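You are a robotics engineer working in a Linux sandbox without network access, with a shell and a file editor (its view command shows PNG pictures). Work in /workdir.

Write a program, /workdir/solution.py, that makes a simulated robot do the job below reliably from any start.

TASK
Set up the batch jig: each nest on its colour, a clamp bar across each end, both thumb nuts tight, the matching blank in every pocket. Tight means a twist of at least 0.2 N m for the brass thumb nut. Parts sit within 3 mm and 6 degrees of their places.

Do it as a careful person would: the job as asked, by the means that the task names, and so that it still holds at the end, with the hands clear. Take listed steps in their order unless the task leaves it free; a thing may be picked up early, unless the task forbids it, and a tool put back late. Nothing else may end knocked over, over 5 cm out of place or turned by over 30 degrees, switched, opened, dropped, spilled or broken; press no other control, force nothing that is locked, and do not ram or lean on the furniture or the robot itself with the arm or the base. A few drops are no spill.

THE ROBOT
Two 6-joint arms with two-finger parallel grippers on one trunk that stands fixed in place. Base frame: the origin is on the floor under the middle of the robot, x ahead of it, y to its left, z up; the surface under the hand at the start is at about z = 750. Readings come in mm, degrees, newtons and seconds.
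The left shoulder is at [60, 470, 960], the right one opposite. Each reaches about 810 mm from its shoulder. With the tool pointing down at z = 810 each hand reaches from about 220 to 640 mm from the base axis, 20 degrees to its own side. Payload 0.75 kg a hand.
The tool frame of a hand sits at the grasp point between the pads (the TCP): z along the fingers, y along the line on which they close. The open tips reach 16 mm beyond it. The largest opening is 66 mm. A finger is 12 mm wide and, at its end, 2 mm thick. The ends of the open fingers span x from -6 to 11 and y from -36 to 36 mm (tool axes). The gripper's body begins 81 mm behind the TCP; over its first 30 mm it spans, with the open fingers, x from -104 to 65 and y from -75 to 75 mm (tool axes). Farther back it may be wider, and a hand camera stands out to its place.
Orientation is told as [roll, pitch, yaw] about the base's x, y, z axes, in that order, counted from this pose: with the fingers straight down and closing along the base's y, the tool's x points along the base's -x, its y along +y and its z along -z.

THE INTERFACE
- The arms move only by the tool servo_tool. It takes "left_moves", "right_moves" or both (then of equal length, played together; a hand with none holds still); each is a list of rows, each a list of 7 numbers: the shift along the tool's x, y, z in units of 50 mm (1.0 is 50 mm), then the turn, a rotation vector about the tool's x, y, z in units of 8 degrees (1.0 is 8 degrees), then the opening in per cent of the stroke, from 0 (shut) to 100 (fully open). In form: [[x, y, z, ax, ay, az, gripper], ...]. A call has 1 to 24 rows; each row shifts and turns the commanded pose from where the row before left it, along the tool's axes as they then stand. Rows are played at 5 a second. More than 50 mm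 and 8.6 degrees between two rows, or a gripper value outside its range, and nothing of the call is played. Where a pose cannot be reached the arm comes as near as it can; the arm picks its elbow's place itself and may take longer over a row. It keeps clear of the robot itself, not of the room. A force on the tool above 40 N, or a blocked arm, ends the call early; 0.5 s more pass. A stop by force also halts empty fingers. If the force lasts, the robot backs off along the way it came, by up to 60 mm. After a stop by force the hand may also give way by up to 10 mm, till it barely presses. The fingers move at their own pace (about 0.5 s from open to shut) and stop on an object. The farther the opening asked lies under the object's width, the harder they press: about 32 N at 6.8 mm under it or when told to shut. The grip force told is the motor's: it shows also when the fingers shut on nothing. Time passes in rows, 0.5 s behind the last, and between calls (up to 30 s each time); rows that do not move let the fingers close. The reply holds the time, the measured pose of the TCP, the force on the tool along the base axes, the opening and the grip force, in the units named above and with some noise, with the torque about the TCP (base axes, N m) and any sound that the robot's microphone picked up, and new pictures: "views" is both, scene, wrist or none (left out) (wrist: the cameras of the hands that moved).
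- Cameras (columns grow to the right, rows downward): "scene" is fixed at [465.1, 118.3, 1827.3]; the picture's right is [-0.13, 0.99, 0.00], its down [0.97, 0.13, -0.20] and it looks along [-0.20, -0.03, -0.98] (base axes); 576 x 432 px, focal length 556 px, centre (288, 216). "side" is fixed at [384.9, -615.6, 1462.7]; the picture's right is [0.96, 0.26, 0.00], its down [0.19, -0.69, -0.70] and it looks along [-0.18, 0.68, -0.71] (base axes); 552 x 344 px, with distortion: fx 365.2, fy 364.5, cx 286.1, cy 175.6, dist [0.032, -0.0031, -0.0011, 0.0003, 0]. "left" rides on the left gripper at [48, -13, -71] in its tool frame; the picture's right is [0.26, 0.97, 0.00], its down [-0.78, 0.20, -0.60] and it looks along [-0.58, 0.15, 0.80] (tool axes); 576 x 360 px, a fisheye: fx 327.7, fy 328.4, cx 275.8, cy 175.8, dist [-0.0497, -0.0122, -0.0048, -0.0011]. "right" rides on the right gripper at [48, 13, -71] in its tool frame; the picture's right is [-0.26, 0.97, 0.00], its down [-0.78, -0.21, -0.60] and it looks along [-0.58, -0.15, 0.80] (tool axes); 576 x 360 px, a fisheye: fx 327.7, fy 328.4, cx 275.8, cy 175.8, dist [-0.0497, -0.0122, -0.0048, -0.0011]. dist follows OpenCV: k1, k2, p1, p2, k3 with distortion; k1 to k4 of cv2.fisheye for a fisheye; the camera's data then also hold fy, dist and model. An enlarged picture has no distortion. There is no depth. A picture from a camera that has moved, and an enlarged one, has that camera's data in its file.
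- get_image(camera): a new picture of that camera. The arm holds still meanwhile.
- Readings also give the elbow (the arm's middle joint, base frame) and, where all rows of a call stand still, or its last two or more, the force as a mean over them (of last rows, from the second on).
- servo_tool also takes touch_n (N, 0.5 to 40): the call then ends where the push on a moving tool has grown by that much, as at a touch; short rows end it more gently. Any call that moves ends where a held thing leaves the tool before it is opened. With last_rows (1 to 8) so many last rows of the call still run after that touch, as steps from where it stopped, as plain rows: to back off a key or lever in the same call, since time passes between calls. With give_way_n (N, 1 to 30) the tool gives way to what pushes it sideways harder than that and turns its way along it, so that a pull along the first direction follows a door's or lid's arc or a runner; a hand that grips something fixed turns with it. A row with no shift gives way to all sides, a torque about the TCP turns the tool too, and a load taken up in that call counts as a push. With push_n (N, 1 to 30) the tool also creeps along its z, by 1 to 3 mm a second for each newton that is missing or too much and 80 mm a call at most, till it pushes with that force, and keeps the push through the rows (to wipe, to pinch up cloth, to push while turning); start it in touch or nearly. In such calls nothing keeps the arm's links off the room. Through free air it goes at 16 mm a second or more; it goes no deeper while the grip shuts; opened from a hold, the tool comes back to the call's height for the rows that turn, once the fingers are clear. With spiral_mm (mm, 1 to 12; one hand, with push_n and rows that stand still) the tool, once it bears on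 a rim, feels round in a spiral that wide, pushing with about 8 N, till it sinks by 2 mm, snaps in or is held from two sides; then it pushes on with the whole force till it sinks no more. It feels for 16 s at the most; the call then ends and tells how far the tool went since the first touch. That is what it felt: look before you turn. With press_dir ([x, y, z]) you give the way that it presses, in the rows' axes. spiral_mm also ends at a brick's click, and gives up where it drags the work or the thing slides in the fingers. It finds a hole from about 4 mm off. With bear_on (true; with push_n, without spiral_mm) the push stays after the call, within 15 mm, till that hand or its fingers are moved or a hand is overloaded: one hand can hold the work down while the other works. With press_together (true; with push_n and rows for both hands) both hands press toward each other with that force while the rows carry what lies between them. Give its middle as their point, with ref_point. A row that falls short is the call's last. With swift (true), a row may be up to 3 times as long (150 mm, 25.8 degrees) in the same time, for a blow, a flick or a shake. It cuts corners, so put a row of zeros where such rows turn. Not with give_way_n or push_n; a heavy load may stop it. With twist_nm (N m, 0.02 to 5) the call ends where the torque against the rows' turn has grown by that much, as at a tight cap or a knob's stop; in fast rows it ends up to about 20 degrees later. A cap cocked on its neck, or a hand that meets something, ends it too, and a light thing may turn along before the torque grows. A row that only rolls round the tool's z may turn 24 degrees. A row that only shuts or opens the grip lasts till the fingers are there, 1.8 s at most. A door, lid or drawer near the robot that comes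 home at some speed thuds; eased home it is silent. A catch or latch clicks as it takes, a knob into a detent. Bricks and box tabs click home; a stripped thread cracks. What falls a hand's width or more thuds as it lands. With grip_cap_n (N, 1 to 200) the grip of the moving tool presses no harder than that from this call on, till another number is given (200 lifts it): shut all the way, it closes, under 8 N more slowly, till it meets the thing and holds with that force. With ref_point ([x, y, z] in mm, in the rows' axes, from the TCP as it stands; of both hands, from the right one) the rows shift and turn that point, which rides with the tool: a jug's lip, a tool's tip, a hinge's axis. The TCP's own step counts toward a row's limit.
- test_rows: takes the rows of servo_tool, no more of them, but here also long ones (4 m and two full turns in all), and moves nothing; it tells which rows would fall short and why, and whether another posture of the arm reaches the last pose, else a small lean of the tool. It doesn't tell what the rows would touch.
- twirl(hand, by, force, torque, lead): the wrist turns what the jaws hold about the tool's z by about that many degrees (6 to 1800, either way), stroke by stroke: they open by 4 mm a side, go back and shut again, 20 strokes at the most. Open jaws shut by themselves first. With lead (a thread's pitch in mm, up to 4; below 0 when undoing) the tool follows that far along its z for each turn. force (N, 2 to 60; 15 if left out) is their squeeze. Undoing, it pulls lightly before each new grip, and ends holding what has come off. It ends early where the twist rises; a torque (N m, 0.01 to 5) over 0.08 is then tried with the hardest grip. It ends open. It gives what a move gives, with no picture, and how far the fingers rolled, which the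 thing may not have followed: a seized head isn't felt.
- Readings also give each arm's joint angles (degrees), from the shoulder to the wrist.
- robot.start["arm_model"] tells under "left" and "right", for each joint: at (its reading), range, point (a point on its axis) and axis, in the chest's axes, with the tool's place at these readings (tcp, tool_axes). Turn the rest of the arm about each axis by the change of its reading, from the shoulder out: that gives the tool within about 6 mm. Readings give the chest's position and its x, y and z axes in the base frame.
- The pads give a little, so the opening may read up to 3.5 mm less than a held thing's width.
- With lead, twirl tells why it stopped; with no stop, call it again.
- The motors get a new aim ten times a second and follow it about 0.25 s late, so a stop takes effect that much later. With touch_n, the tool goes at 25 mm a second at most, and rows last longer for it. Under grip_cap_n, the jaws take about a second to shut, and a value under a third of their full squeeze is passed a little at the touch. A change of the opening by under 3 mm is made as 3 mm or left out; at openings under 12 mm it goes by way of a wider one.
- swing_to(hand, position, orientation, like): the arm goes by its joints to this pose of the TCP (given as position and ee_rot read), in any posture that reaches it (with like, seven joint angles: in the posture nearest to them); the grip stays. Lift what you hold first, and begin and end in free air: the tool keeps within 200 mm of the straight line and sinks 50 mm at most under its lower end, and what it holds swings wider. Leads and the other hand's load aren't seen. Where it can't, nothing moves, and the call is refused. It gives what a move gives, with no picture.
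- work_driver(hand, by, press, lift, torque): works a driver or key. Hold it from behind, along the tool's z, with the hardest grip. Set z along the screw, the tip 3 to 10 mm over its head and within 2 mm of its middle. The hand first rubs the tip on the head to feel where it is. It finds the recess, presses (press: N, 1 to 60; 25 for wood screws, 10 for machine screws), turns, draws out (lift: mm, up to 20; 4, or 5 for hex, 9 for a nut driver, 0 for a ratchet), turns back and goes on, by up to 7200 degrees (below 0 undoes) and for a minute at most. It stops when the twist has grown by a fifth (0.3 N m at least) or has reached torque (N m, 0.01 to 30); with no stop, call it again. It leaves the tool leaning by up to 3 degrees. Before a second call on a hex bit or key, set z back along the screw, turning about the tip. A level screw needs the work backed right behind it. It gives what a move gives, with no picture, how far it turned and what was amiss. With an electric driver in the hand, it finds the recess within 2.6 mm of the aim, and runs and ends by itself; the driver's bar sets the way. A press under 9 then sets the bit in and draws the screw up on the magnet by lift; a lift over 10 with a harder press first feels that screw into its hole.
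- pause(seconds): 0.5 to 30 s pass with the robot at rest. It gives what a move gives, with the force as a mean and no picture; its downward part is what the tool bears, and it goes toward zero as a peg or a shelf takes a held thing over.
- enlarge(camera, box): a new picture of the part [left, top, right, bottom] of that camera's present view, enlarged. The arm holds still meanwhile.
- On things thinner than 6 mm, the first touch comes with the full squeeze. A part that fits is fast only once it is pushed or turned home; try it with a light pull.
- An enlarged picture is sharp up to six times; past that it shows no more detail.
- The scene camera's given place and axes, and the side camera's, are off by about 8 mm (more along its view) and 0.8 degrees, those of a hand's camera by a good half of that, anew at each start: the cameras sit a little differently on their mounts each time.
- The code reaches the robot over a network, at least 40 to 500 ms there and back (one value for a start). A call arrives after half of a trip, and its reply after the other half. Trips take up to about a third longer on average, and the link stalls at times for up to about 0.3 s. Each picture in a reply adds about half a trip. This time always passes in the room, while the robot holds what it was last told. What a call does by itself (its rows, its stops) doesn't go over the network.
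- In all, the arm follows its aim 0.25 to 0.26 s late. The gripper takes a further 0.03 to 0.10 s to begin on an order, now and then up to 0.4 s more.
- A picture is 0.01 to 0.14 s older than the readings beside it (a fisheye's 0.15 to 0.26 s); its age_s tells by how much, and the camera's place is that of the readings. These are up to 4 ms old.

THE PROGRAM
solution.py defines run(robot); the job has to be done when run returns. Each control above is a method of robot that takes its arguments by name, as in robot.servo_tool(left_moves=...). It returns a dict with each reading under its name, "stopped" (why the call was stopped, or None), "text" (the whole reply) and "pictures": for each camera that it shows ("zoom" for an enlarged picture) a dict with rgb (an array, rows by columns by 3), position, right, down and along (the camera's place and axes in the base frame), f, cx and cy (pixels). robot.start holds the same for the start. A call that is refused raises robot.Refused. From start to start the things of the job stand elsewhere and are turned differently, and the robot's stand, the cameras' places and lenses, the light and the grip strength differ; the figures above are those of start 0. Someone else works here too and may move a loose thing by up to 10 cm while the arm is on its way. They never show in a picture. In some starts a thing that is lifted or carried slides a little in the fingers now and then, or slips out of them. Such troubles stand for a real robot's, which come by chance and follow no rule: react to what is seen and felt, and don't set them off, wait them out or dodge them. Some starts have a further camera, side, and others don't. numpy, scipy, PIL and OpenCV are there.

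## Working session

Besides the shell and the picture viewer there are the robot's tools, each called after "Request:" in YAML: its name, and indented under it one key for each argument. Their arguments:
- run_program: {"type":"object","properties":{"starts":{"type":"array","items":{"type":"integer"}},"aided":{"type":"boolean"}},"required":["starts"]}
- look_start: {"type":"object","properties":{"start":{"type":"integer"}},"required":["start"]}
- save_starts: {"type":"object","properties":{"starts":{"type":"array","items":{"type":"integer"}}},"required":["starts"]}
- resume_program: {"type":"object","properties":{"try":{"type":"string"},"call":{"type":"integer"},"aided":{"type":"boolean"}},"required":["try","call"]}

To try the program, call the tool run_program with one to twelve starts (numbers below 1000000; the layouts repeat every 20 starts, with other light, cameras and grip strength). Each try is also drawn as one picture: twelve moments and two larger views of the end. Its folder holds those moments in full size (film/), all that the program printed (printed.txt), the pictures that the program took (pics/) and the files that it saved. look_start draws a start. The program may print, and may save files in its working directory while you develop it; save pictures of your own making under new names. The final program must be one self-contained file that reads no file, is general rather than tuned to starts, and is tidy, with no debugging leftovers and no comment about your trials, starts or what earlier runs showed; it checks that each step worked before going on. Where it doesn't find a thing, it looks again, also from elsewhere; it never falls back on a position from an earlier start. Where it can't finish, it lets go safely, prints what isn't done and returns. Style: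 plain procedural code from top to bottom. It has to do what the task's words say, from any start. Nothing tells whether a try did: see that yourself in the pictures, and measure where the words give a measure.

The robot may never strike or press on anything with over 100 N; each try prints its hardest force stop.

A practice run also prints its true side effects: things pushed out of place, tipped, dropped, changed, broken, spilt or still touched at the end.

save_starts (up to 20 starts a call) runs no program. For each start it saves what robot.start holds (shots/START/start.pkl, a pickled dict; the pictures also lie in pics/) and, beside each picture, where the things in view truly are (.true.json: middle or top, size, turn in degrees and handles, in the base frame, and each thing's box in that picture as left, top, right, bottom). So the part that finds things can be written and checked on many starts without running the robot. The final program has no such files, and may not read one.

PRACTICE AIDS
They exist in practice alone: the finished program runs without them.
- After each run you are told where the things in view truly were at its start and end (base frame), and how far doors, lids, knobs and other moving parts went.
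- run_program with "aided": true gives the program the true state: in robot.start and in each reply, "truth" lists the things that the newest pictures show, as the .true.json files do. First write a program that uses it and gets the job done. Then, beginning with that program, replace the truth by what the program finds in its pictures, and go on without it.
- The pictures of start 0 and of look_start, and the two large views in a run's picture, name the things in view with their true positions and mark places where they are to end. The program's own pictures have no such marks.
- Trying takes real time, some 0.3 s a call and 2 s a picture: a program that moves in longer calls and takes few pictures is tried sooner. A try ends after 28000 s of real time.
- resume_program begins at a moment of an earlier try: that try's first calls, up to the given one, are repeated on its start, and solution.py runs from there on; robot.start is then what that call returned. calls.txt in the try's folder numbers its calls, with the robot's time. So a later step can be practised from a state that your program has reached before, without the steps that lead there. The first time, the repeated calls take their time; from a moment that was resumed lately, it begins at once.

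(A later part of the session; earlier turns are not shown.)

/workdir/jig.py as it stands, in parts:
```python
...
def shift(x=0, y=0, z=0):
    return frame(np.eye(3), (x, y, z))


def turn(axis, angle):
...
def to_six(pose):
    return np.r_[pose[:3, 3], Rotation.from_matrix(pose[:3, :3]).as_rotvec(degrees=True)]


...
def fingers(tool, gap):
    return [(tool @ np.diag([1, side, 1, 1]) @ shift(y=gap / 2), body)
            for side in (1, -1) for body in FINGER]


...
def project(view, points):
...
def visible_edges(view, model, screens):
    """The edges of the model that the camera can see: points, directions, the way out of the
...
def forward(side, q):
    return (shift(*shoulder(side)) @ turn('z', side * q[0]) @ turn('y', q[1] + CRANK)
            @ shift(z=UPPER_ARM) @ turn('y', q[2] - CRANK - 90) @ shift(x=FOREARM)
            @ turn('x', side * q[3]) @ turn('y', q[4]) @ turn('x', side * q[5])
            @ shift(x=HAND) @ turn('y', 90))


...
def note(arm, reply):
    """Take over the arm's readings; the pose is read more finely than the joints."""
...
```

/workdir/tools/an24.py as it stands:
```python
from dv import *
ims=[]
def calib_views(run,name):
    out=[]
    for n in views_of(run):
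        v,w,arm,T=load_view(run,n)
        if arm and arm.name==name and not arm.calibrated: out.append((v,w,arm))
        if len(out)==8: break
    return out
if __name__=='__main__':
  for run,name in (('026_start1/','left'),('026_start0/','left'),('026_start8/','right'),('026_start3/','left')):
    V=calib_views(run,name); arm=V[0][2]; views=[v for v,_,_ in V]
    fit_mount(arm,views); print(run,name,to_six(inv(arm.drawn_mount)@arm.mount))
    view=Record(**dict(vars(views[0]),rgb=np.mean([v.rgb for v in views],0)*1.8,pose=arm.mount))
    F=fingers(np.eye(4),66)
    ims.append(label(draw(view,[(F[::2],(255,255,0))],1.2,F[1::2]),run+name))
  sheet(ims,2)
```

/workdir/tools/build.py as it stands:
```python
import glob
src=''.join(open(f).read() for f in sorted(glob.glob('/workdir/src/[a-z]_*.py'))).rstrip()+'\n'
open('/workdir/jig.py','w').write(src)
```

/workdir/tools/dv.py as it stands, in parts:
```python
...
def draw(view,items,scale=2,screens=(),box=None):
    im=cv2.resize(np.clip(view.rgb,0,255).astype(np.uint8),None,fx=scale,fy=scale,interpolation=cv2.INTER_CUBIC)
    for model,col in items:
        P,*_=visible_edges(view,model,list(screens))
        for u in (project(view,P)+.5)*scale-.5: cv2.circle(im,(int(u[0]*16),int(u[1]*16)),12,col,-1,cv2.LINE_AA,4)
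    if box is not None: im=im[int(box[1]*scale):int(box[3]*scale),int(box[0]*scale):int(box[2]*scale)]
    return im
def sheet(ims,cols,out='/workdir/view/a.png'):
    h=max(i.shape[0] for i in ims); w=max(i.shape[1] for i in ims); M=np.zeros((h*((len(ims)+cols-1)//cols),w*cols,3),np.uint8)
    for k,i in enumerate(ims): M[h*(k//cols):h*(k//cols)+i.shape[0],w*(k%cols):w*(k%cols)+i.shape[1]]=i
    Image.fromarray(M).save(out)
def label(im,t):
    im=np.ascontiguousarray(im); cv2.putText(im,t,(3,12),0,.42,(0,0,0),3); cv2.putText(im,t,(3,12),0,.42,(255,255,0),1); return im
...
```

```bash
cd /workdir/tools; cat > an31.py <<'E'
from an24 import *
def grain_field(rgb, seen=1):
    gx, gy = (cv2.Sobel(rgb, -1, *order, scale=1 / 8) for order in ((1, 0), (0, 1)))
    scale = seen / ((gx * gx + gy * gy).sum(2) + 40)
    return np.dstack([f.sum(2) * scale for f in (gy * gy - gx * gx, -2 * gx * gy)]).astype(np.float32)
def fm(arm,views):
    view = Record(**dict(vars(views[0]), rgb=np.mean([v.rgb for v in views], 0), pose=arm.drawn_mount))
    drawn=fingers(np.eye(4),66)
    points,ways,outward,_=visible_edges(view,drawn[::2],drawn[1::2])
    keep=points[:,2]>-28
    points,ways=points[keep],ways[keep]
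    along=project(view,points+0.05*ways)-project(view,points)
    doubled=2*np.arctan2(along[:,1],along[:,0])
    field=cv2.GaussianBlur(np.mean([grain_field(v.rgb) for v in views],0),(0,0),2)
    offsets=np.array(list(itertools.product(np.arange(-12,12.1,1),np.arange(-12,12.1,1),np.arange(-20,21,2))))@arm.drawn_mount[:3,:3].T
    got=cv2.remap(field,project(view,offsets[:,None]+points).astype(np.float32),None,cv2.INTER_LINEAR)
    sc=(got*np.c_[np.cos(doubled),np.sin(doubled)]).sum(2).mean(1)
    order=np.argsort(-sc); starts=[]
    for k in order[:3000]:
        if all(norm(offsets[k]-offsets[j])>4 for j in starts): starts.append(k)
        if len(starts)==4: break
    R=[]
    for k in starts:
        p=shift(*offsets[k]); f=fit(view, fingers(p, 66)[::2], p, (2,2,2, 0.2, 0.2, 0.2), fingers(p, 66)[1::2], 3); R.append(f)
        print('   %.3f'%sc[k],to_six(inv(arm.drawn_mount)@inv(p)@arm.drawn_mount)[:3],'%.2f'%f.share,to_six(inv(arm.drawn_mount)@inv(f.pose)@arm.drawn_mount),'sw %.2f'%f.swell)
    return view,R[0]
ims=[]
for s in (0,1,2,3,4,6,7,8,9,10):
  for name in ('left','right'):
    V=calib_views('026_start%d/'%s,name)
    if not V: continue
    arm=V[0][2]; views=[v for v,_,_ in V]; t0=time.time(); print(s,name)
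    view,f=fm(arm,views)
    view.rgb=view.rgb*1.8; F=fingers(f.pose,66)
    if s in(1,2,9): ims.append(label(draw(view,[(F[::2],(255,255,0))],1.3,F[1::2]),'%d %s'%(s,name)))
sheet(ims,2)
E
python an31.py
```

```text
0 left
   0.535 [ -1.   5. -10.] 0.74 [ -0.64   4.68 -10.84  -0.46  -0.22  -0.18] sw -0.31
   0.425 [-1.  3. -6.] 0.71 [ -0.63   4.4  -10.32  -0.48  -0.22  -0.17] sw -0.04
   0.380 [ 1.  3. -2.] 0.63 [ 2.76  2.75 -3.57 -0.58 -0.9   0.66] sw -0.61
   0.376 [ -1.   7. -14.] 0.79 [ -0.65   4.71 -10.79  -0.43  -0.21  -0.19] sw -0.27
0 right
   0.427 [-0.  2.  6.] 0.78 [-0.26  2.73  4.13  0.09  0.27 -0.58] sw -0.02
   0.375 [1. 3. 2.] 0.85 [-0.27  2.75  4.1   0.1   0.27 -0.58] sw -0.04
   0.363 [ 2.  0. 10.] 0.59 [ 0.83  0.88  8.54  0.19  0.11 -0.26] sw 0.96
   0.340 [ 3. -2. 16.] 0.68 [ 4.83 -1.92 15.89 -0.08 -0.61  0.44] sw -1.19
1 left
   0.437 [-0. -3. 10.] 0.76 [-0.5  -2.7  10.37  0.52  0.21 -0.48] sw 0.03
   0.335 [ 1. -4. 14.] 0.69 [-0.51 -2.76 10.53  0.53  0.23 -0.47] sw 0.16
   0.333 [ 2. -5. 18.] 0.60 [ 3.67 -4.14 17.15  0.36 -0.72  0.59] sw -0.90
   0.279 [ 2. -1.  4.] 0.57 [ 1.89 -0.49  4.77  0.58 -0.13  0.18] sw 0.23
1 right
   0.446 [ 2.  1. -2.] 0.76 [ 2.09  1.48 -3.47  0.    0.1   0.02] sw -0.13
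   0.337 [1. 0. 2.] 0.69 [-1.39  0.08  2.7  -0.12  0.79 -0.84] sw -0.92
   0.326 [ 3.  2. -6.] 0.80 [ 2.1   1.52 -3.56 -0.    0.1   0.04] sw -0.18
   0.296 [-0. -1.  6.] 0.61 [-1.36 -0.3   3.49 -0.12  0.75 -0.85] sw -0.44
2 left
   0.458 [2. 1. 2.] 0.76 [ 2.3   1.93  0.56  0.07 -0.07  0.19] sw -0.27
   0.336 [ 2.  3. -2.] 0.83 [ 2.3   1.94  0.49  0.05 -0.07  0.17] sw -0.31
   0.314 [1. 0. 6.] 0.73 [ 2.24  1.56  1.41  0.1  -0.03  0.2 ] sw 0.27
   0.289 [-1. -2. 12.] 0.51 [-2.03 -2.35 11.16 -0.4   0.33 -0.84] sw -1.34
2 right
   0.452 [-3.  3. -6.] 0.74 [-3.22  3.57 -7.26  0.04  0.17  0.5 ] sw -0.16
   0.381 [-5.  1.  2.] 0.60 [-6.68  1.71  0.67 -0.07  0.87 -0.43] sw -0.68
   0.376 [-4.  2. -2.] 0.71 [-3.23  3.4  -6.82  0.07  0.17  0.5 ] sw 0.09
   0.338 [ -3.   5. -10.] 0.79 [-3.16  3.59 -7.34  0.03  0.14  0.51] sw -0.20
3 left
   0.443 [-4.  0.  6.] 0.78 [-4.18 -0.22  5.29 -0.2  -0.2  -0.19] sw 0.00
   0.350 [-5. -2. 10.] 0.71 [-4.18 -0.19  5.29 -0.18 -0.19 -0.17] sw 0.01
   0.328 [-4.  1.  2.] 0.82 [-4.19 -0.1   5.04 -0.2  -0.2  -0.2 ] sw -0.16
   0.299 [-2. -2. 14.] 0.62 [-0.51 -1.64 11.45 -0.25 -0.91  0.69] sw -0.63
3 right
   0.419 [ 1. -2.  0.] 0.73 [ 0.3  -0.76 -2.37  0.32  0.34  0.39] sw -0.02
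   0.376 [ 1. -1. -4.] 0.80 [ 0.31 -0.75 -2.44  0.3   0.34  0.39] sw -0.06
   0.341 [-1. -3.  6.] 0.58 [-3.32 -2.15  4.13  0.2   1.1  -0.61] sw -0.75
   0.281 [-0. -5. 10.] 0.45 [-2.44 -3.44  7.01  0.26  0.62 -0.61] sw 0.77
4 left
   0.399 [  3.  -3. -10.] 0.70 [  2.59  -2.17 -11.54   0.05  -0.11  -0.42] sw -0.14
   0.332 [  3.  -1. -14.] 0.77 [  2.58  -2.21 -11.55   0.03  -0.1   -0.43] sw -0.14
   0.324 [ 4. -4. -4.] 0.60 [ 6.25 -3.71 -4.44 -0.12 -0.95  0.72] sw -0.62
   0.266 [  4.   0. -18.] 0.58 [  3.3   -0.53 -15.63   0.12  -0.05   0.02] sw -0.72
4 right
   0.482 [-2.  3. -2.] 0.74 [-1.69  3.69 -2.52  0.33 -0.28 -0.  ] sw -0.34
   0.374 [-3.  2.  2.] 0.71 [-1.64  3.5  -2.11  0.33 -0.31 -0.  ] sw -0.09
   0.360 [-4.  1.  6.] 0.63 [-5.31  2.05  4.88  0.25  0.46 -0.85] sw -1.12
   0.329 [ 1. -1. 10.] 0.51 [ 1.67 -0.29  9.    0.19 -0.2   0.28] sw -0.43
6 left
   0.489 [  3.  -1. -10.] 0.74 [  2.87  -0.77 -10.52   0.03   0.05   0.07] sw -0.33
   0.372 [ 3. -2. -6.] 0.69 [  2.84  -0.83 -10.3    0.06   0.07   0.07] sw -0.22
   0.337 [  3.   0. -14.] 0.78 [  2.88  -0.76 -10.55   0.03   0.05   0.07] sw -0.35
   0.324 [ 4. -3. -2.] 0.62 [ 6.48 -2.48 -2.8  -0.09 -0.76  1.17] sw -0.60
6 right
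   0.490 [-1. -1.  0.] 0.74 [-0.74 -0.32 -0.89  0.07 -0.05  0.53] sw -0.31
   0.408 [-3. -3.  8.] 0.59 [-4.39 -2.14  6.79 -0.05  0.69 -0.49] sw -0.60
   0.408 [-2. -2.  4.] 0.70 [-0.69 -0.45 -0.58  0.07 -0.08  0.52] sw -0.13
   0.381 [-2.  1. -4.] 0.76 [-0.71 -0.   -1.61  0.05 -0.07  0.51] sw -0.73
7 left
   0.484 [1. 1. 4.] 0.73 [0.77 1.52 3.27 0.25 0.3  0.15] sw -0.11
   0.342 [2. 0. 8.] 0.68 [0.79 1.6  3.14 0.27 0.29 0.15] sw -0.18
   0.326 [1. 2. 0.] 0.78 [0.82 1.56 3.14 0.24 0.27 0.15] sw -0.19
   0.314 [ 3. -1. 12.] 0.53 [ 4.37  0.05 10.    0.12 -0.42  1.03] sw -1.07
7 right
   0.441 [4. 0. 2.] 0.74 [ 4.17  0.14  0.69 -0.09  0.16  0.02] sw -0.32
   0.367 [ 4.  1. -2.] 0.79 [ 4.15  0.14  0.69 -0.09  0.18  0.03] sw -0.32
   0.359 [ 5. -2.  6.] 0.68 [ 4.23 -0.09  1.21 -0.08  0.11  0.01] sw -0.01
   0.312 [ 7. -4. 14.] 0.59 [ 8.82 -4.52 13.76 -0.37 -0.62  1.25] sw -1.27
8 left
   0.446 [ 4.  0. -4.] 0.79 [ 3.52  0.62 -3.97  0.22  0.1  -0.23] sw -0.13
   0.405 [ 4. -1.  0.] 0.72 [ 3.49  0.58 -3.83  0.24  0.11 -0.22] sw -0.05
   0.333 [ 5. -2.  4.] 0.66 [ 7.27 -1.04  3.89  0.12 -0.74  0.83] sw -0.74
   0.322 [ 4.  2. -8.] 0.82 [ 3.51  0.65 -4.07  0.21  0.09 -0.25] sw -0.21
8 right
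   0.439 [ 4.  0. -6.] 0.75 [ 3.78  0.54 -7.89 -0.05  0.23 -0.  ] sw 0.15
   0.369 [  4.   1. -10.] 0.81 [ 3.72  0.74 -8.3  -0.04  0.27  0.  ] sw -0.07
   0.347 [ 3. -1. -2.] 0.67 [ 0.37 -0.76 -2.28 -0.15  0.95 -0.86] sw -0.47
   0.298 [ 3. -2.  2.] 0.61 [ 0.36 -0.87 -2.03 -0.15  0.94 -0.86] sw -0.31
9 left
   0.441 [-0.  2.  2.] 0.77 [-0.12  2.9   1.96  0.4   0.15 -0.24] sw 0.00
   0.381 [1. 1. 6.] 0.71 [-0.12  2.91  2.01  0.42  0.15 -0.23] sw 0.05
   0.354 [ 1.  4. -2.] 0.80 [-0.15  2.99  1.67  0.37  0.15 -0.25] sw -0.19
   0.350 [ 2.  0. 10.] 0.67 [ 3.53  1.16  9.32  0.32 -0.55  0.62] sw -0.65
9 right
   0.519 [-3.  3.  0.] 0.80 [-2.8   3.44 -1.34  0.08  0.05  0.2 ] sw -0.11
   0.396 [-4.  2.  4.] 0.69 [-6.44  1.83  5.95 -0.05  0.83 -0.66] sw -1.00
   0.389 [-3.  4. -4.] 0.85 [-2.86  3.53 -1.56  0.07  0.08  0.21] sw -0.24
   0.370 [-5.  1.  8.] 0.62 [-6.46  1.69  6.31 -0.03  0.83 -0.67] sw -0.80
10 left
   0.440 [-0.  1.  2.] 0.74 [ 0.2   1.29  1.75 -0.05 -0.2  -0.23] sw -0.04
   0.325 [1. 0. 6.] 0.70 [ 0.19  1.27  1.85 -0.02 -0.2  -0.23] sw 0.03
   0.309 [-0.  3. -2.] 0.79 [ 0.19  1.35  1.62 -0.05 -0.2  -0.24] sw -0.13
   0.296 [ 2. -1. 10.] 0.55 [ 3.75 -0.4   8.89 -0.18 -0.88  0.69] sw -0.67
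10 right
   0.461 [ 3.  1. -8.] 0.73 [ 2.81  1.34 -9.05 -0.28  0.11  0.13] sw -0.24
   0.369 [ 2.  0. -4.] 0.69 [ 2.83  1.26 -8.83 -0.27  0.09  0.11] sw -0.14
   0.367 [  3.   3. -12.] 0.78 [ 2.79  1.48 -9.26 -0.25  0.12  0.14] sw -0.36
   0.347 [ 1. -1.  0.] 0.58 [-0.63 -0.11 -2.91 -0.36  0.82 -0.75] sw -0.74
```

```bash
cd /workdir/tools; python - <<'E'
import pickle,glob
d=pickle.load(open('/workdir/shots/0/start.pkl','rb'))
for j in d['arm_model']['left']['joints'] if 'joints' in d['arm_model']['left'] else d['arm_model']['left'].items(): print(j)
E
cat an19.py; sed -n '1,30p' /workdir/runs/026_start0/log.txt | cut -c1-200 | tail -8; grep -n -A12 "left the tool" /workdir/runs/026_start0/log.txt | head -30 | cut -c1-200
```

```text
('at', [35.81, 14.82, 0.0, 85.17, 0.0, 81.42, 35.62])
('range', [[-175.0, 175.0], [-104.0, 70.0], [0.0, 0.0], [2.0, 178.0], [-175.0, 175.0], [-105.0, 126.0], [-175.0, 175.0]])
('point', [[60.0, 470.0, -48.0], [60.0, 470.0, 0.0], [60.0, 470.0, 0.0], [168.9, 391.4, 274.8], [328.7, 276.2, 240.1], [408.5, 218.6, 222.7], [406.5, 220.1, 118.0]])
('axis', [[0.0, 0.0, -1.0], [0.585, 0.811, 0.0], [0.0, 0.0, 0.0], [0.585, 0.811, 0.0], [-0.7987, 0.5762, 0.1735], [0.585, 0.811, 0.0], [0.0199, -0.0144, 0.9997]])
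('slides', [False, False, False, False, False, False, False])
('tcp', [404.6, 221.4, 23.1])
('tool_axes', [[-0.9998, 0.0024, 0.0191], [0.0026, 0.9999, 0.0144], [-0.0191, 0.0144, -0.9997]])
from dv import *
for s in range(100,120) if len(sys.argv)<2 else map(int,sys.argv[1:]):
    o,v,T=load_survey(s); robot=Record(start=o['start'])
    arms=[make_arm(robot,'left',-1),make_arm(robot,'right',1)]
    world=Record(arms=arms,jig=Record(name='jig',pose=[p for n,p in T if n=='jig'][0]),parts=[Record(name=n,pose=p,seat=None) for n,p in T if n!='jig'],seats=make_seats(),doubt=0,dice=np.random.default_rng(0),bounds=None)
    C=dict(pickle.load(open('view/cands.pkl','rb')))[s]; j=max(C['jig'],key=lambda f:f.share); off=shift(*(world.jig.pose[:2,3]-j.pose[:2,3]))
    n1=[p for n,p in T if n=='nut'][0]; world.parts.append(Record(name='nut',pose=level(max([off@f.pose for f in C['nut'][:2]],key=lambda p:apart(p,n1)),TABLE),seat=None))
    corners = outline_points([b for t in [world.jig] + world.parts for b in bodies(t.name, t.pose)]); world.bounds = corners[:, :2].min(0) + 3, corners[:, :2].max(0) - 3
    t0=time.time(); out=[]
    try:
      for n in range(40):
        left=[s_ for s_ in world.seats if not s_.part]
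        if not left: break
        b=plan(world,[s_ for s_ in left if s_.stage==left[0].stage]); m=b.move
        lean=np.degrees(np.arcsin(m.start.grip[0,2])); out.append('%s%s%s%d/%d:%.1f'%(b.part.name[:3],'>' if b.seat else '~',m.start.arm.name[0].upper(),round(lean),abs(apply(m.start.grip,np.array([PAD,0,14]))[0])+.5,m.cost))
        b.part.pose=m.end.pose
        if b.seat: b.seat.part=b.part; b.part.seat=b.seat
    except Trouble as e: out.append('TROUBLE %s'%e)
    print(s,'%.0fs'%(time.time()-t0),len(out),' '.join(out),flush=True)
      bar [ 467.9 -131.4  750. ] h15.2 t0.0
      blue nest [429.2 499.5 750. ] h175.8 t0.0
      hexagon [444.7   2.  750. ] h-2.2 t0.0
      red nest [389.3 413.3 750. ] h1.7 t0.0 (63 calls 16.6s)
  65   76.9 plan  
  65   76.9 plan -> green nest SEAT [ 0. 45.] cost 0.02 | left lean 0 off 0 q [ 34.  44.  77.  -3.  59. 122.] 
  65   76.9 pick green nest [406.5 344.8 750. ] h-3.0 t0.0 left lean 0 off 0 q [ 19.  26. 117.  -3.  38.  14.]
  70   90.2   locate -> True [406.5 348.6 751.4] h-3.1 t0.3 true [404.0, 363.0] z750.0 yaw -3.0 tilt 0 
64: 121  138.8       STOPPED swing_to stopped (left hand): the held thing left the tool; the commanded pose is now the measured one
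65: 121  138.8       TROUBLE in swing : the left arm was stopped: stopped (left hand): the held thing left the tool; the commanded pose is now the measured one
66: 121  138.8 PRINT Looking again: the left arm was stopped: stopped (left hand): the held thing left the tool; the commanded pose is now the measured one
67- 123  141.0 survey  
68- 135  150.9         STOPPED swing_to stopped (right hand): the force on the tool passed its limit at 77 N (the readings are from after the stop); the commanded pose is now the measured one
69- 135  150.9         TROUBLE in swing : the right arm was stopped: stopped (right hand): the force on the tool passed its limit at 77 N (the readings are from after the stop); the commanded pose is 
70- 135  150.9 PRINT Looking again: the right arm was stopped: stopped (right hand): the force on the tool passed its limit at 77 N (the readings are from after the stop); the commanded pose is now th
71- 137  153.1 survey  
72- 149  162.4         STOPPED swing_to stopped (right hand): the force on the tool passed its limit at 87 N (the readings are from after the stop); the commanded pose is now the measured one
73- 149  162.4         TROUBLE in swing : the right arm was stopped: stopped (right hand): the force on the tool passed its limit at 87 N (the readings are from after the stop); the commanded pose is 
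74- 149  162.4 PRINT Looking again: the right arm was stopped: stopped (right hand): the force on the tool passed its limit at 87 N (the readings are from after the stop); the commanded pose is now th
75- 151  164.6 survey  
76- 163  174.0         STOPPED swing_to stopped (right hand): the force on the tool passed its limit at 77 N (the readings are from after the stop); the commanded pose is now the measured one
77- 163  174.0         TROUBLE in swing : the right arm was stopped: stopped (right hand): the force on the tool passed its limit at 77 N (the readings are from after the stop); the commanded pose is 
78- 163  174.0 PRINT Looking again: the right arm was stopped: stopped (right hand): the force on the tool passed its limit at 77 N (the readings are from after the stop); the commanded pose is now th
```

```bash
cd /workdir/runs; grep -n "plan -> nut" 026_start2/log.txt | head -2; awk 'NR>=196 && NR<=250' 026_start2/log.txt | grep -v find_jig | cut -c1-170 | head -60; cat ../tools/calls.py
```

```text
217: 320  399.8 plan -> nut SEAT [-84.   0.] cost 0.03 | left lean 0 off -3 q [ 25.  34.  88.  -1.  57. -65.] 
 298  375.6   approach -> miss [ 0.68 -0.04  0.3  -0.01  0.01 -0.02] 
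 299  376.7   lower -> short -0.40 drift [-0.06  0.27] F [0.4, -1.9, 0.8] 
 302  380.1 pick -> True gap 17.5 (10 calls 0.2s)
 302  380.1 insert  
 305  383.4   measure_hold -> change [-0.44  0.    0.34  0.35  0.17  0.19] share 0.81 gap 17.5 true [489.0, 108.0] z815.0 yaw 0.0 tilt 1 
 306  385.1   approach -> miss [-0.03  0.4   0.88 -0.04 -0.09  0.17] 
 308  386.4   measure_hold -> change [ 0.15  0.01 -0.14  0.24 -0.07 -0.05] share 0.80 gap 17.5 true [491.0, 107.0] z792.0 yaw 0.0 tilt 0 
 308  386.4   sideways -> 1.43 [-0.28  1.05 19.25  0.37 -0.02 -0.37] 
 310  389.1   approach -> miss [ 0.55  0.16  0.66 -0.01  0.29 -0.17] 
 312  390.4   measure_hold -> change [ 0.08 -0.02 -0.14 -0.5  -0.12 -0.02] share 0.80 gap 17.5 true [491.0, 107.0] z794.0 yaw 1.0 tilt 0 
 312  390.4   sideways -> 0.74 [-0.03  0.57 20.57 -0.54  0.29  0.21] 
 313  392.0   lower -> short -1.69 drift [-0.97 -0.12] F [-1.9, 0.3, 1.5] 
 314  393.0   lower -> short -0.51 drift [ 0.75 -0.58] F [-0.4, 0.1, 1.0] 
 315  394.1   lower -> short 1.89 drift [-0.07 -0.1 ] F [0.2, -1.8, 6.3] 
 320  399.8   in_seat -> [ 0.71 -0.13 -1.07 -1.37 -0.77  0.12] true [490.0, 106.0] z774.0 yaw 1.0 tilt 0 
 320  399.8 insert -> done (18 calls 0.7s)
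 320  399.8 plan  
 320  399.8 plan -> nut SEAT [-84.   0.] cost 0.03 | left lean 0 off -3 q [ 25.  34.  88.  -1.  57. -65.] 
 320  399.8 pick nut [394.   82.3 750. ] h73.8 t0.0 left lean 0 off -3 q [ 52.  45.  76.  -0.  58. 125.]
 324  405.2   locate -> True [392.6  80.1 752.5] h73.8 t0.3 true [380.0, 67.0] z750.0 yaw -103.0 tilt 0 
 325  406.8   approach -> miss [-0.5  -0.73 -0.81  0.13 -0.27  0.03] 
 326  407.8   lower -> short 1.02 drift [ 0.16 -0.42] F [2.1, -0.7, 1.0] 
 329  411.1 pick -> True gap 25.1 (9 calls 0.1s)
 329  411.1 insert  
 333  416.9   measure_hold -> change [-0.07  0.03 -0.55  0.58  0.47  0.05] share 0.84 gap 25.1 true [492.0, 269.0] z831.0 yaw 94.0 tilt 1 
 335  419.1   approach -> miss [-0.86 -0.52 -0.46 -0.07 -0.14  0.1 ] 
 337  420.4   measure_hold -> change [ 0.14 -0.05 -0.12 -0.13 -0.15  0.09] share 0.81 gap 25.1 true [489.0, 272.0] z794.0 yaw 94.0 tilt 1 
 338  420.4   sideways -> 2.11 [ 1.39 -1.63 13.12 -0.06 -0.5   0.18] 
 340  423.7   approach -> miss [ 0.8   1.08 -0.14 -0.04 -0.2   0.12] 
 342  425.0   measure_hold -> change [-0.01  0.03 -0.    0.08  0.03  0.02] share 0.81 gap 25.1 true [492.0, 275.0] z794.0 yaw 94.0 tilt 0 
 343  425.0   sideways -> 2.76 [-2.37  1.39 13.12  0.1   0.12  0.  ] 
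 345  428.2   approach -> miss [-1.09 -0.72 -0.1  -0.    0.03 -0.2 ] 
 347  429.5   measure_hold -> change [ 0.07 -0.   -0.11 -0.04 -0.04  0.13] share 0.80 gap 25.1 true [489.0, 272.0] z794.0 yaw 94.0 tilt 0 
 348  429.5   sideways -> 1.95 [ 1.61 -1.03 12.7  -0.04 -0.05  0.33] 
 350  432.7   approach -> miss [ 0.97  0.57  0.19 -0.06  0.44 -0.14] 
 352  434.0   measure_hold -> change [-0.07  0.01  0.08  0.04  0.06  0.21] share 0.82 gap 25.1 true [491.0, 275.0] z795.0 yaw 94.0 tilt 1 
 353  434.0   sideways -> 2.06 [-1.85  0.86 13.37  0.06  0.56  0.24] 
 355  437.3   approach -> miss [-0.99  0.2  -0.06  0.06 -0.35 -0.04] 
 357  438.6   measure_hold -> change [ 0.12  0.05 -0.21  0.04 -0.05  0.07] share 0.81 gap 25.1 true [490.0, 272.0] z795.0 yaw 94.0 tilt 1 
 358  438.6   sideways -> 0.84 [ 0.92  0.15 13.26  0.05 -0.49  0.21] 
 359  440.7   lower -> short 3.97 drift [-0.19  1.39] F [-2.8, 2.0, 9.7] 
 363  444.0   measure_hold -> change [-0.23 -0.02 -0.74  0.15  0.38  0.19] share 0.82 gap 24.5 true [490.0, 274.0] z801.0 yaw 99.0 tilt 0 
 366  447.2   approach -> miss [ 0.35 -0.29 -0.19  0.03  0.25  0.1 ] 
 368  448.5   measure_hold -> change [ 0.01 -0.02  0.17  0.01 -0.04  0.  ] share 0.82 gap 24.5 true [490.0, 273.0] z795.0 yaw 99.0 tilt 0 
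from dv import *
run,a,b,h=sys.argv[1],int(sys.argv[2]),int(sys.argv[3]),sys.argv[4]
C=pickle.load(open(rundir(run)+'/calls.pkl','rb'))
arm=Record(name=h,side=-1 if h=='left' else 1)
for n,name,k,r in C:
    if a<=n<=b and h+'_position' in r:
        note(arm,r); aim=np.delete(k['like'],2) if 'like' in k else None
        print(n,name[:5],r['clock'],r[h+'_position'],arm.joints,'aim-q',(aim-arm.joints) if aim is not None else '',r[h+'_wrist_force'])
```

```bash
cd /workdir/tools; python calls.py 026_start2/ 333 359 left | cut -c1-200
```

```text
335 swing 419.1 [489.5, 271.4, 825.3] [ 24.62  32.75  88.42   0.54  57.65 -66.46] aim-q [-0.45 -0.38 -0.1   0.4  -0.16 -0.4 ] [0.1, -0.8, 0.8]
336 pause 420.4 [489.0, 271.2, 824.0] [ 24.54  32.92  88.39   0.9   57.7  -66.53] aim-q  [-0.4, -0.5, 0.9]
339 swing 422.6 [489.7, 264.9, 846.2] [ 25.02  31.2   86.62   1.36  60.9  -67.22] aim-q [ 0.39 -2.07 -0.98  0.18 -0.06 -0.38] [-0.6, -0.1, -2.0]
340 swing 423.7 [491.7, 273.1, 825.0] [ 24.33  33.12  87.81   0.54  58.12 -66.85] aim-q [-0.22 -0.41 -0.01 -0.39 -0.1   0.62] [0.5, -0.3, 0.8]
341 pause 425.0 [491.8, 274.7, 823.8] [ 24.28  33.16  88.     0.17  57.91 -66.61] aim-q  [0.6, -0.7, 0.7]
344 swing 427.1 [494.8, 277.7, 846.1] [ 24.18  31.07  86.87  -0.88  60.75 -66.8 ] aim-q [-0.48 -1.99 -1.07  0.03  0.04 -0.42] [-0.4, -0.1, -3.2]
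345 swing 428.2 [489.8, 271.2, 824.8] [ 24.71  33.03  88.02   0.31  58.07 -66.05] aim-q [ 0.29 -0.37 -0.06  0.26 -0.1   0.19] [0.5, -0.5, 0.4]
346 pause 429.5 [489.6, 271.0, 823.7] [ 24.73  33.17  87.99   0.36  58.04 -66.06] aim-q  [0.7, -0.6, 1.5]
349 swing 431.7 [489.3, 265.0, 845.9] [ 25.17  31.17  86.75   0.97  60.82 -65.78] aim-q [ 0.27 -2.02 -1.1   0.35  0.15  0.3 ] [-0.3, 0.9, -2.9]
350 swing 432.7 [491.2, 273.5, 824.8] [ 24.58  33.19  87.71  -0.22  58.42 -66.1 ] aim-q [-0.44 -0.49  0.1   0.16 -0.27 -0.8 ] [0.7, -1.0, 0.3]
351 pause 434.0 [491.3, 274.1, 824.2] [ 24.51  33.23  87.78  -0.22  58.31 -66.28] aim-q  [0.4, -0.2, 0.5]
354 swing 436.2 [491.3, 270.6, 846.1] [ 24.93  30.97  87.05  -0.33  60.58 -66.21] aim-q [ 0.44 -1.96 -1.16  0.02  0.12  0.04] [-0.4, -1.3, -2.5]
355 swing 437.3 [490.7, 271.5, 824.9] [ 24.46  33.09  87.87   0.8   58.09 -67.05] aim-q [-0.39 -0.52  0.17  0.3  -0.22 -0.54] [0.4, -0.7, 0.7]
356 pause 438.6 [490.7, 271.6, 824.4] [ 24.41  33.11  87.95   0.91  57.95 -67.06] aim-q  [0.6, -0.1, -0.3]
359 swing 440.7 [490.5, 273.0, 821.1] [ 24.29  33.39  88.17   0.85  57.58 -67.16] aim-q [-0.19  0.06 -0.01  0.27 -0.58 -0.51] [-2.8, 2.0, 9.7]
```

```bash
cd /workdir/tools; cat > an32.py <<'E'
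from dv import *
rows=[]
for run in sorted(glob.glob('/workdir/runs/026*')):
    C=pickle.load(open(run+'/calls.pkl','rb'))
    for h in ('left','right'):
        arm=Record(name=h,side=-1 if h=='left' else 1); prev=None; last=None
        for n,name,k,r in C:
            if h+'_position' not in r or name in('get_image','enlarge'): continue
            note(arm,r); q=arm.joints
            if name=='swing_to' and k['hand']==h and prev is not None and not r['stopped']:
                last=(np.delete(k['like'],2),prev,q)
            elif name=='pause' and last is not None:
                aim,p,q1=last
                if forward(arm.side,q)[2,3]<930: rows.append((int(run.split('start')[1]),arm.side,aim,p,q1,q))
                last=None
            else: last=None
            prev=q
pickle.dump(rows,open('view/jr.pkl','wb'))
S=np.array([(r[0],r[1]) for r in rows]); A,P,Q1,Q2=[np.array([r[i] for r in rows]) for i in (2,3,4,5)]
print(len(rows))
for j in range(6):
    d=A[:,j]-P[:,j]
    print('joint',j)
    for lo,hi in ((-99,-5),(-5,-1.2),(-1.2,-.5),(-.5,0),(0,.5),(.5,1.2),(1.2,5),(5,99)):
        m=(d>lo)&(d<=hi)
        if m.sum()>3: print('  ',lo,hi,m.sum(),'after swing %.2f±%.2f'%((A-Q1)[m,j].mean(),(A-Q1)[m,j].std()),' after pause %.2f±%.2f'%((A-Q2)[m,j].mean(),(A-Q2)[m,j].std()),' creep %.2f±%.2f'%((Q2-Q1)[m,j].mean(),(Q2-Q1)[m,j].std()))
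E
python an32.py
```

```text
Traceback (most recent call last):
  File "/workdir/tools/an32.py", line 18, in <module>
    pickle.dump(rows,open('view/jr.pkl','wb'))
                     ~~~~^^^^^^^^^^^^^^^^^^^^
FileNotFoundError: [Errno 2] No such file or directory: 'view/jr.pkl'
```

```bash
cd /workdir/tools; sed -i "s#'view/jr.pkl'#'/workdir/view/jr.pkl'#" an32.py; python an32.py
```

```text
1186
joint 0
   -99 -5 259 after swing -0.10±0.43  after pause -0.10±0.42  creep 0.01±0.04
   -5 -1.2 81 after swing -0.29±0.20  after pause -0.27±0.20  creep -0.02±0.04
   -1.2 -0.5 55 after swing -0.28±0.10  after pause -0.24±0.09  creep -0.05±0.05
   -0.5 0 63 after swing -0.12±0.10  after pause -0.12±0.10  creep -0.00±0.02
   0 0.5 44 after swing 0.11±0.09  after pause 0.11±0.09  creep 0.01±0.02
   0.5 1.2 60 after swing 0.28±0.10  after pause 0.24±0.10  creep 0.04±0.04
   1.2 5 113 after swing 0.26±0.14  after pause 0.24±0.13  creep 0.01±0.04
   5 99 477 after swing 0.17±0.14  after pause 0.16±0.13  creep 0.01±0.03
joint 1
   -99 -5 397 after swing -1.58±0.45  after pause -1.50±0.45  creep -0.08±0.06
   -5 -1.2 75 after swing -1.90±0.47  after pause -1.86±0.44  creep -0.04±0.07
   -1.2 -0.5 5 after swing -0.88±0.21  after pause -0.90±0.18  creep 0.02±0.05
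   0 0.5 12 after swing -0.54±0.26  after pause -0.55±0.28  creep 0.01±0.08
   0.5 1.2 71 after swing -0.55±0.18  after pause -0.63±0.18  creep 0.07±0.10
   1.2 5 142 after swing -0.30±0.29  after pause -0.38±0.31  creep 0.08±0.07
   5 99 475 after swing -0.37±0.18  after pause -0.45±0.17  creep 0.08±0.08
joint 2
   -99 -5 522 after swing -1.12±0.26  after pause -0.97±0.24  creep -0.15±0.15
   -5 -1.2 86 after swing -0.95±0.24  after pause -0.87±0.23  creep -0.08±0.11
   -1.2 -0.5 25 after swing -0.76±0.24  after pause -0.74±0.22  creep -0.02±0.06
   -0.5 0 18 after swing -0.60±0.38  after pause -0.64±0.26  creep 0.04±0.19
   0 0.5 4 after swing -0.07±0.18  after pause 0.02±0.29  creep -0.09±0.16
   0.5 1.2 79 after swing -0.06±0.22  after pause -0.16±0.24  creep 0.10±0.10
   1.2 5 87 after swing -0.06±0.38  after pause -0.14±0.35  creep 0.08±0.15
   5 99 362 after swing 0.10±0.15  after pause -0.05±0.15  creep 0.15±0.09
joint 3
   -99 -5 96 after swing -0.27±0.28  after pause -0.21±0.26  creep -0.06±0.18
   -5 -1.2 162 after swing -0.11±0.23  after pause -0.05±0.19  creep -0.05±0.13
   -1.2 -0.5 123 after swing -0.06±0.14  after pause -0.04±0.13  creep -0.02±0.08
   -0.5 0 136 after swing -0.04±0.13  after pause -0.04±0.13  creep -0.00±0.05
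   0 0.5 159 after swing 0.06±0.13  after pause 0.05±0.12  creep 0.00±0.07
   0.5 1.2 235 after swing 0.11±0.17  after pause 0.10±0.16  creep 0.01±0.06
   1.2 5 179 after swing 0.14±0.18  after pause 0.10±0.15  creep 0.03±0.11
   5 99 96 after swing 0.23±0.27  after pause 0.15±0.24  creep 0.08±0.13
joint 4
   -99 -5 497 after swing -0.16±0.21  after pause -0.09±0.19  creep -0.07±0.11
   -5 -1.2 161 after swing -0.13±0.25  after pause -0.05±0.25  creep -0.09±0.14
   -1.2 -0.5 18 after swing -0.02±0.26  after pause -0.03±0.25  creep 0.01±0.18
   -0.5 0 8 after swing -0.09±0.19  after pause -0.10±0.15  creep 0.01±0.13
   0 0.5 6 after swing 0.05±0.20  after pause 0.05±0.17  creep 0.00±0.08
   0.5 1.2 39 after swing 0.11±0.22  after pause 0.07±0.21  creep 0.04±0.08
   1.2 5 172 after swing 0.14±0.21  after pause 0.06±0.21  creep 0.08±0.11
   5 99 285 after swing 0.20±0.23  after pause 0.12±0.22  creep 0.08±0.15
joint 5
   -99 -5 230 after swing -0.37±0.22  after pause -0.30±0.20  creep -0.07±0.08
   -5 -1.2 80 after swing -0.34±0.26  after pause -0.30±0.24  creep -0.04±0.07
   -1.2 -0.5 59 after swing -0.37±0.26  after pause -0.33±0.26  creep -0.04±0.08
   -0.5 0 42 after swing -0.15±0.16  after pause -0.14±0.15  creep -0.01±0.07
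   0 0.5 41 after swing 0.07±0.16  after pause 0.06±0.16  creep 0.00±0.03
   0.5 1.2 52 after swing 0.32±0.19  after pause 0.28±0.18  creep 0.04±0.14
   1.2 5 132 after swing 0.30±0.27  after pause 0.26±0.24  creep 0.04±0.15
   5 99 465 after swing 0.35±0.25  after pause 0.30±0.24  creep 0.04±0.14
```

```bash
cd /workdir/tools; cat > an33.py <<'E'
from dv import *
D=[[] for j in range(6)]; B=[[] for j in range(6)]; L=[]
for run in sorted(glob.glob('/workdir/runs/026*')):
    C=pickle.load(open(run+'/calls.pkl','rb'))
    for h in ('left','right'):
        arm=Record(name=h,side=-1 if h=='left' else 1); prev=None; hist=[]
        for n,name,k,r in C:
            if h+'_position' not in r or name in('get_image','enlarge'): continue
            note(arm,r); q=arm.joints
            if name=='swing_to' and k['hand']==h and prev is not None and not r['stopped']:
                aim=np.delete(k['like'],2); free=abs(r[h+'_wrist_force'][2])<3
                down=r[h+'_position'][2]<pz-5
                if free and down:
                    for a2,p2,q2,n2 in hist[-1:]:
                        if abs(q2-q).max()<2 and n-n2<8:
                            for j in range(6):
                                d1,d2=(q-prev)[j],(q2-p2)[j]
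                                if abs(d1)>.15 and abs(d2)>.15:
                                    (D if d1*d2>0 else B)[j].append(((aim-q)[j]-(a2-q2)[j])*(1 if d1*d2>0 else np.sign(d1)/2))
                    hist.append((aim,prev,q,n))
            prev=q; pz=r[h+'_position'][2]
for j in range(6): print(j,'same way n',len(D[j]),'noise %.3f'%(np.std(D[j])/1.414),' band n',len(B[j]),'%.2f±%.2f'%(np.mean(B[j]),np.std(B[j])) if B[j] else '')
E
python an33.py
```

```text
0 same way n 125 noise 0.079  band n 36 0.25±0.07
1 same way n 325 noise 0.113  band n 0 
2 same way n 245 noise 0.223  band n 7 0.13±0.39
3 same way n 171 noise 0.137  band n 34 0.19±0.10
4 same way n 323 noise 0.186  band n 0 
5 same way n 189 noise 0.186  band n 22 0.34±0.11
```

```bash
cd /workdir/tools; cat > an34.py <<'E'
from dv import *
E=[];Lw=[]
for run in sorted(glob.glob('/workdir/runs/026*')):
    C=pickle.load(open(run+'/calls.pkl','rb'))
    for h in ('left','right'):
        arm=Record(name=h,side=-1 if h=='left' else 1); prev=None; hist=[]
        for n,name,k,r in C:
            if h+'_position' not in r or name in('get_image','enlarge'): continue
            note(arm,r); q=arm.joints
            if name=='swing_to' and k['hand']==h and prev is not None and not r['stopped']:
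                aim=np.delete(k['like'],2); free=abs(r[h+'_wrist_force'][2])<3
                down=r[h+'_position'][2]<pz-5
                if free and down:
                    for a2,p2,q2,n2 in hist[-1:]:
                        if abs(q2-q).max()<2 and n-n2<8:
                            pred=aim-(a2-q2); P=forward(arm.side,pred); Q=forward(arm.side,q)
                            R=turn('z',-arm.side*q[0])[:3,:3]
                            e=np.r_[R@(Q[:3,3]-P[:3,3]),R@Q[:3,:3]@to_six(inv(P)@Q)[3:]]
                            same=((aim-prev)*(a2-p2)>0)[[0,3]].all()
                            if n-n2==1: Lw.append(e)
                            elif same: E.append(e)
                    hist.append((aim,prev,q,n))
            prev=q; pz=r[h+'_position'][2]
E=np.array(E);Lw=np.array(Lw)
print('radial, tangential, z | rot;  re-approach',len(E),E.mean(0),E.std(0)/1.414, 'mad',1.48*np.median(abs(E),0)/1.414)
print('lower',len(Lw),Lw.mean(0),Lw.std(0),'mad',1.48*np.median(abs(Lw),0))
E
python an34.py
```

```text
radial, tangential, z | rot;  re-approach 161 [ 0.15 -0.01  0.    0.02 -0.01  0.  ] [0.46 0.48 0.56 0.1  0.14 0.14] mad [0.34 0.39 0.36 0.12 0.13 0.1 ]
lower 108 [-0.06 -0.04  0.08  0.01 -0.   -0.02] [0.43 0.33 0.69 0.1  0.11 0.09] mad [0.38 0.31 0.6  0.06 0.08 0.08]
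```

```bash
cd /workdir/runs; for s in 2 3 4 7 10; do echo == $s; awk '/plan -> nut/{p=1} p' 026_start$s/log.txt | grep "sideways\|lower\|in_seat\|STOPPED\|insert\|measure_hold\|SOUND" | awk '/lower|in_seat|STOPPED|SOUND/{print prev2; print prev; print; prev="";prev2=""; next}{prev2=prev;prev=$0}' | grep -v "^$" | cut -c1-150 | head -24; done
```

```text
== 2
 326  407.8   lower -> short 1.02 drift [ 0.16 -0.42] F [2.1, -0.7, 1.0] 
 357  438.6   measure_hold -> change [ 0.12  0.05 -0.21  0.04 -0.05  0.07] share 0.81 gap 25.1 true [490.0, 272.0] z795.0 yaw 94.0 tilt 1 
 358  438.6   sideways -> 0.84 [ 0.92  0.15 13.26  0.05 -0.49  0.21] 
 359  440.7   lower -> short 3.97 drift [-0.19  1.39] F [-2.8, 2.0, 9.7] 
 368  448.5   measure_hold -> change [ 0.01 -0.02  0.17  0.01 -0.04  0.  ] share 0.82 gap 24.5 true [490.0, 273.0] z795.0 yaw 99.0 tilt 0 
 369  448.5   sideways -> 0.67 [-0.22 -0.57 13.33 -0.09  0.23 -0.2 ] 
 370  450.7   lower -> short 3.71 drift [0.31 0.72] F [-1.9, 2.3, 8.7] 
 379  458.6   measure_hold -> change [-0.05 -0.02  0.01 -0.02  0.09  0.25] share 0.81 gap 24.4 true [490.0, 274.0] z795.0 yaw 100.0 tilt 0 
 380  458.6   sideways -> 0.46 [-0.02 -0.42 13.38 -0.28  0.13  0.19] 
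 381  460.7   lower -> short 3.76 drift [0.31 0.69] F [-0.9, 1.3, 11.2] 
 400  477.6   measure_hold -> change [-0.09 -0.03  0.12 -0.02  0.12  0.15] share 0.83 gap 24.4 true [488.0, 274.0] z794.0 yaw 103.0 tilt 0 
 401  477.6   sideways -> 1.27 [-1.21  0.2  13.3   0.05  0.44 -0.23] 
 402  479.8   lower -> short 3.88 drift [-0.29  0.5 ] F [-3.7, 2.4, 11.5] 
== 3
 328  371.6   lower -> short 0.20 drift [0.1  0.09] F [0.5, -0.2, 0.5] 
 340  383.4   measure_hold -> change [-0.18 -0.05  0.22 -0.06  0.24  0.17] share 0.72 gap 24.8 true [390.0, 274.0] z796.0 yaw -67.0 tilt 1 
 341  383.4   sideways -> 0.34 [-0.11 -0.3  13.78 -0.12  0.35  0.72] 
 342  385.4   lower -> short 3.17 drift [ 0.45 -0.23] F [-2.3, 1.5, 10.3] 
 347  389.9   in_seat -> [ 0.58  0.7  10.44 -0.63  0.   -0.21] true [390.0, 274.0] z791.0 yaw -65.0 tilt 0 
 347  389.9   TROUBLE in insert : the nut has not gone right down
 360  403.6         STOPPED swing_to stopped (right hand): the force on the tool passed its limit at 113 N (the readings are from after the stop); the
 373  415.2         STOPPED swing_to stopped (right hand): the force on the tool passed its limit at 100 N (the readings are from after the stop); the
 386  426.8         STOPPED swing_to stopped (right hand): the force on the tool passed its limit at 94 N (the readings are from after the stop); the 
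 399  438.2         STOPPED swing_to stopped (right hand): the force on the tool passed its limit at 110 N (the readings are from after the stop); the
 412  449.5         STOPPED swing_to stopped (right hand): the force on the tool passed its limit at 118 N (the readings are from after the stop); the
 425  460.9         STOPPED swing_to stopped (right hand): the force on the tool passed its limit at 116 N (the readings are from after the stop); the
 438  472.0         STOPPED swing_to stopped (right hand): the force on the tool passed its limit at 94 N (the readings are from after the stop); the 
 451  483.6         STOPPED swing_to stopped (right hand): the force on the tool passed its limit at 98 N (the readings are from after the stop); the 
 464  495.3         STOPPED swing_to stopped (right hand): the force on the tool passed its limit at 106 N (the readings are from after the stop); the
== 4
 311  366.7   lower -> short 0.75 drift [-0.25 -0.35] F [0.0, 0.6, 1.7] 
 323  380.7   measure_hold -> change [ 0.18  0.15 -0.22  0.5  -0.03  0.44] share 0.71 gap 24.8 true [389.0, 6.0] z794.0 yaw 141.0 tilt 0 
 324  380.7   sideways -> 0.79 [ 0.53 -0.46 12.18  0.33  0.14  0.11] 
 325  383.0   lower -> short 3.28 drift [ 0.91 -0.38] F [1.2, -1.7, 9.8] 
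 339  394.8   measure_hold -> change [ 0.15  0.02 -0.15  0.08 -0.26 -0.16] share 0.72 gap 24.5 true [389.0, 6.0] z795.0 yaw 134.0 tilt 0 
 340  394.8   sideways -> 0.71 [ 0.16 -0.62 12.32 -0.16 -0.25 -0.24] 
 341  396.9   lower -> short 2.92 drift [ 0.61 -0.08] F [-1.3, -1.7, 7.9] 
 346  402.4   in_seat -> [-0.28  0.31 10.11  0.2   1.19  0.14] true [390.0, 6.0] z791.0 yaw 134.0 tilt 0 
 346  402.4   TROUBLE in insert : the nut has not gone right down
 369  426.4         STOPPED swing_to stopped (right hand): the force on the tool passed its limit at 53 N (the readings are from after the stop); the 
 372  430.0       STOPPED swing_to stopped (right hand): the force on the tool passed its limit at 55 N (the readings are from after the stop); the co
 375  433.7       STOPPED swing_to stopped (right hand): the force on the tool passed its limit at 54 N (the readings are from after the stop); the co
 378  437.4       STOPPED swing_to stopped (right hand): the force on the tool passed its limit at 48 N (the readings are from after the stop); the co
 381  441.2       STOPPED swing_to stopped (right hand): the force on the tool passed its limit at 60 N (the readings are from after the stop); the co
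 384  444.9       STOPPED swing_to stopped (right hand): the force on the tool passed its limit at 57 N (the readings are from after the stop); the co
 387  448.6       STOPPED swing_to stopped (right hand): the force on the tool passed its limit at 54 N (the readings are from after the stop); the co
 390  452.2       STOPPED swing_to stopped (right hand): the force on the tool passed its limit at 62 N (the readings are from after the stop); the co
 393  456.0       STOPPED swing_to stopped (right hand): the force on the tool passed its limit at 66 N (the readings are from after the stop); the co
 396  459.7       STOPPED swing_to stopped (right hand): the force on the tool passed its limit at 46 N (the readings are from after the stop); the co
== 7
 272  351.4   lower -> short 0.41 drift [-0.95  0.83] F [-0.2, 0.2, 1.2] 
 284  364.9   measure_hold -> change [  3.34   0.19   0.98   0.02 -13.56   0.29] share 0.76 gap 24.3 true [441.0, -43.0] z792.0 yaw -4.0 tilt 13 
 285  364.9   sideways -> 0.86 [  2.32   0.27  13.47   0.28 -13.38   0.53] 
 286  367.5   lower -> short 2.80 drift [2.07 2.09] F [-5.0, -6.1, 6.1] 
 291  372.3   in_seat -> [ 0.57 -0.74 10.12  0.27 -0.23  0.08] true [440.0, -44.0] z791.0 yaw -1.0 tilt 0 
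 291  372.3   TROUBLE in insert : the nut has not gone right down
 440  556.5   lower -> short -0.10 drift [-0.44  0.13] F [0.2, -0.1, 1.0] 
 455  572.6   measure_hold -> change [-0.21 -0.27 11.97 -0.61  0.04  0.26] share 0.72 gap 24.3 true [440.0, -44.0] z791.0 yaw 2.0 tilt 0 
 456  572.6   sideways -> 2.76 [-1.76 -2.06 29.53 -0.29 -0.36  0.65] 
 459  577.6       STOPPED swing_to stopped (right hand): the force on the tool passed its limit at 44 N (the readings are from after the stop); the co
== 10
 311  336.3   lower -> short -0.25 drift [-0.64 -0.51] F [0.7, 0.0, 1.3] 
 353  366.3   measure_hold -> change [-0.03  0.1  -1.7   0.04 -0.75  0.14] share 0.76 gap 24.2 true [386.0, 4.0] z791.0 yaw -89.0 tilt 0 
 354  366.3   sideways -> 1.19 [-1.03  0.49  9.31  0.07 -0.58 -0.1 ] 
 355  367.4   lower -> short 3.23 drift [0.1  0.12] F [-4.8, -6.2, 5.9] 
 373  379.4   measure_hold -> change [-0.03 -0.02  0.04 -0.02  0.01  0.08] share 0.78 gap 24.2 true [386.0, 5.0] z794.0 yaw -90.0 tilt 1 
 374  379.4   sideways -> 0.87 [-0.82  0.38 12.34  0.49 -0.2  -0.08] 
 375  380.5   lower -> short 3.64 drift [ 0.29 -0.11] F [-0.3, -0.4, 9.2] 
 386  387.8   measure_hold -> change [ 0.15  0.13 -0.19  0.35 -0.25 -0.03] share 0.77 gap 24.2 true [386.0, 4.0] z794.0 yaw -90.0 tilt 1 
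 387  387.8   sideways -> 0.59 [-0.57  0.33 11.82  0.32  0.04  0.  ] 
 388  389.4   lower -> short 3.36 drift [-0.21  0.22] F [1.8, 1.7, 10.1] 
 397  395.1   measure_hold -> change [ 0.01 -0.09 -0.02 -0.28 -0.    0.23] share 0.77 gap 24.2 true [385.0, 6.0] z795.0 yaw -90.0 tilt 1 
 398  395.1   sideways -> 0.52 [-0.1  -0.39 13.23 -0.21  0.09  0.46] 
 399  396.2   lower -> short 3.99 drift [ 0.69 -0.9 ] F [-1.7, -4.5, 7.2] 
 408  401.9   measure_hold -> change [-0.12  0.31 -0.06  0.87  0.42 -0.18] share 0.75 gap 24.2 true [385.0, 5.0] z793.0 yaw -91.0 tilt 1 
 409  401.9   sideways -> 0.52 [-0.09  0.59 11.74  0.84  0.71 -0.47] 
 410  403.1   lower -> short 3.60 drift [ 0.9  -0.59] F [1.4, 2.6, 11.3] 
 412  404.5     STOPPED swing_to stopped (right hand): the held thing left the tool; the commanded pose is now the measured one
 515  505.0   lower -> short -0.64 drift [-0.36  0.24] F [1.0, 1.6, 2.0] 
 546  530.6   measure_hold -> change [-0.05  0.34  0.23  0.91  0.26 -0.03] share 0.75 gap 24.5 true [372.0, -75.0] z743.0 yaw -108.0 tilt 61 
 547  530.6   sideways -> 0.30 [-0.12  0.45 13.6   0.93  0.41  0.07] 
 548  531.8   lower -> short 3.59 drift [-0.03 -0.39] F [-6.4, -7.6, 12.1] 
 566  544.0   measure_hold -> change [ 0.21  0.13  0.29  0.28 -0.73  0.09] share 0.77 gap 24.5 true [372.0, -75.0] z743.0 yaw -108.0 tilt 61 
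 567  544.0   sideways -> 0.98 [ 0.49  0.97 11.7   0.41 -0.94  0.2 ] 
 568  545.2   lower -> short 4.05 drift [-0.12  0.37] F [-7.2, -8.8, 12.2] 
```

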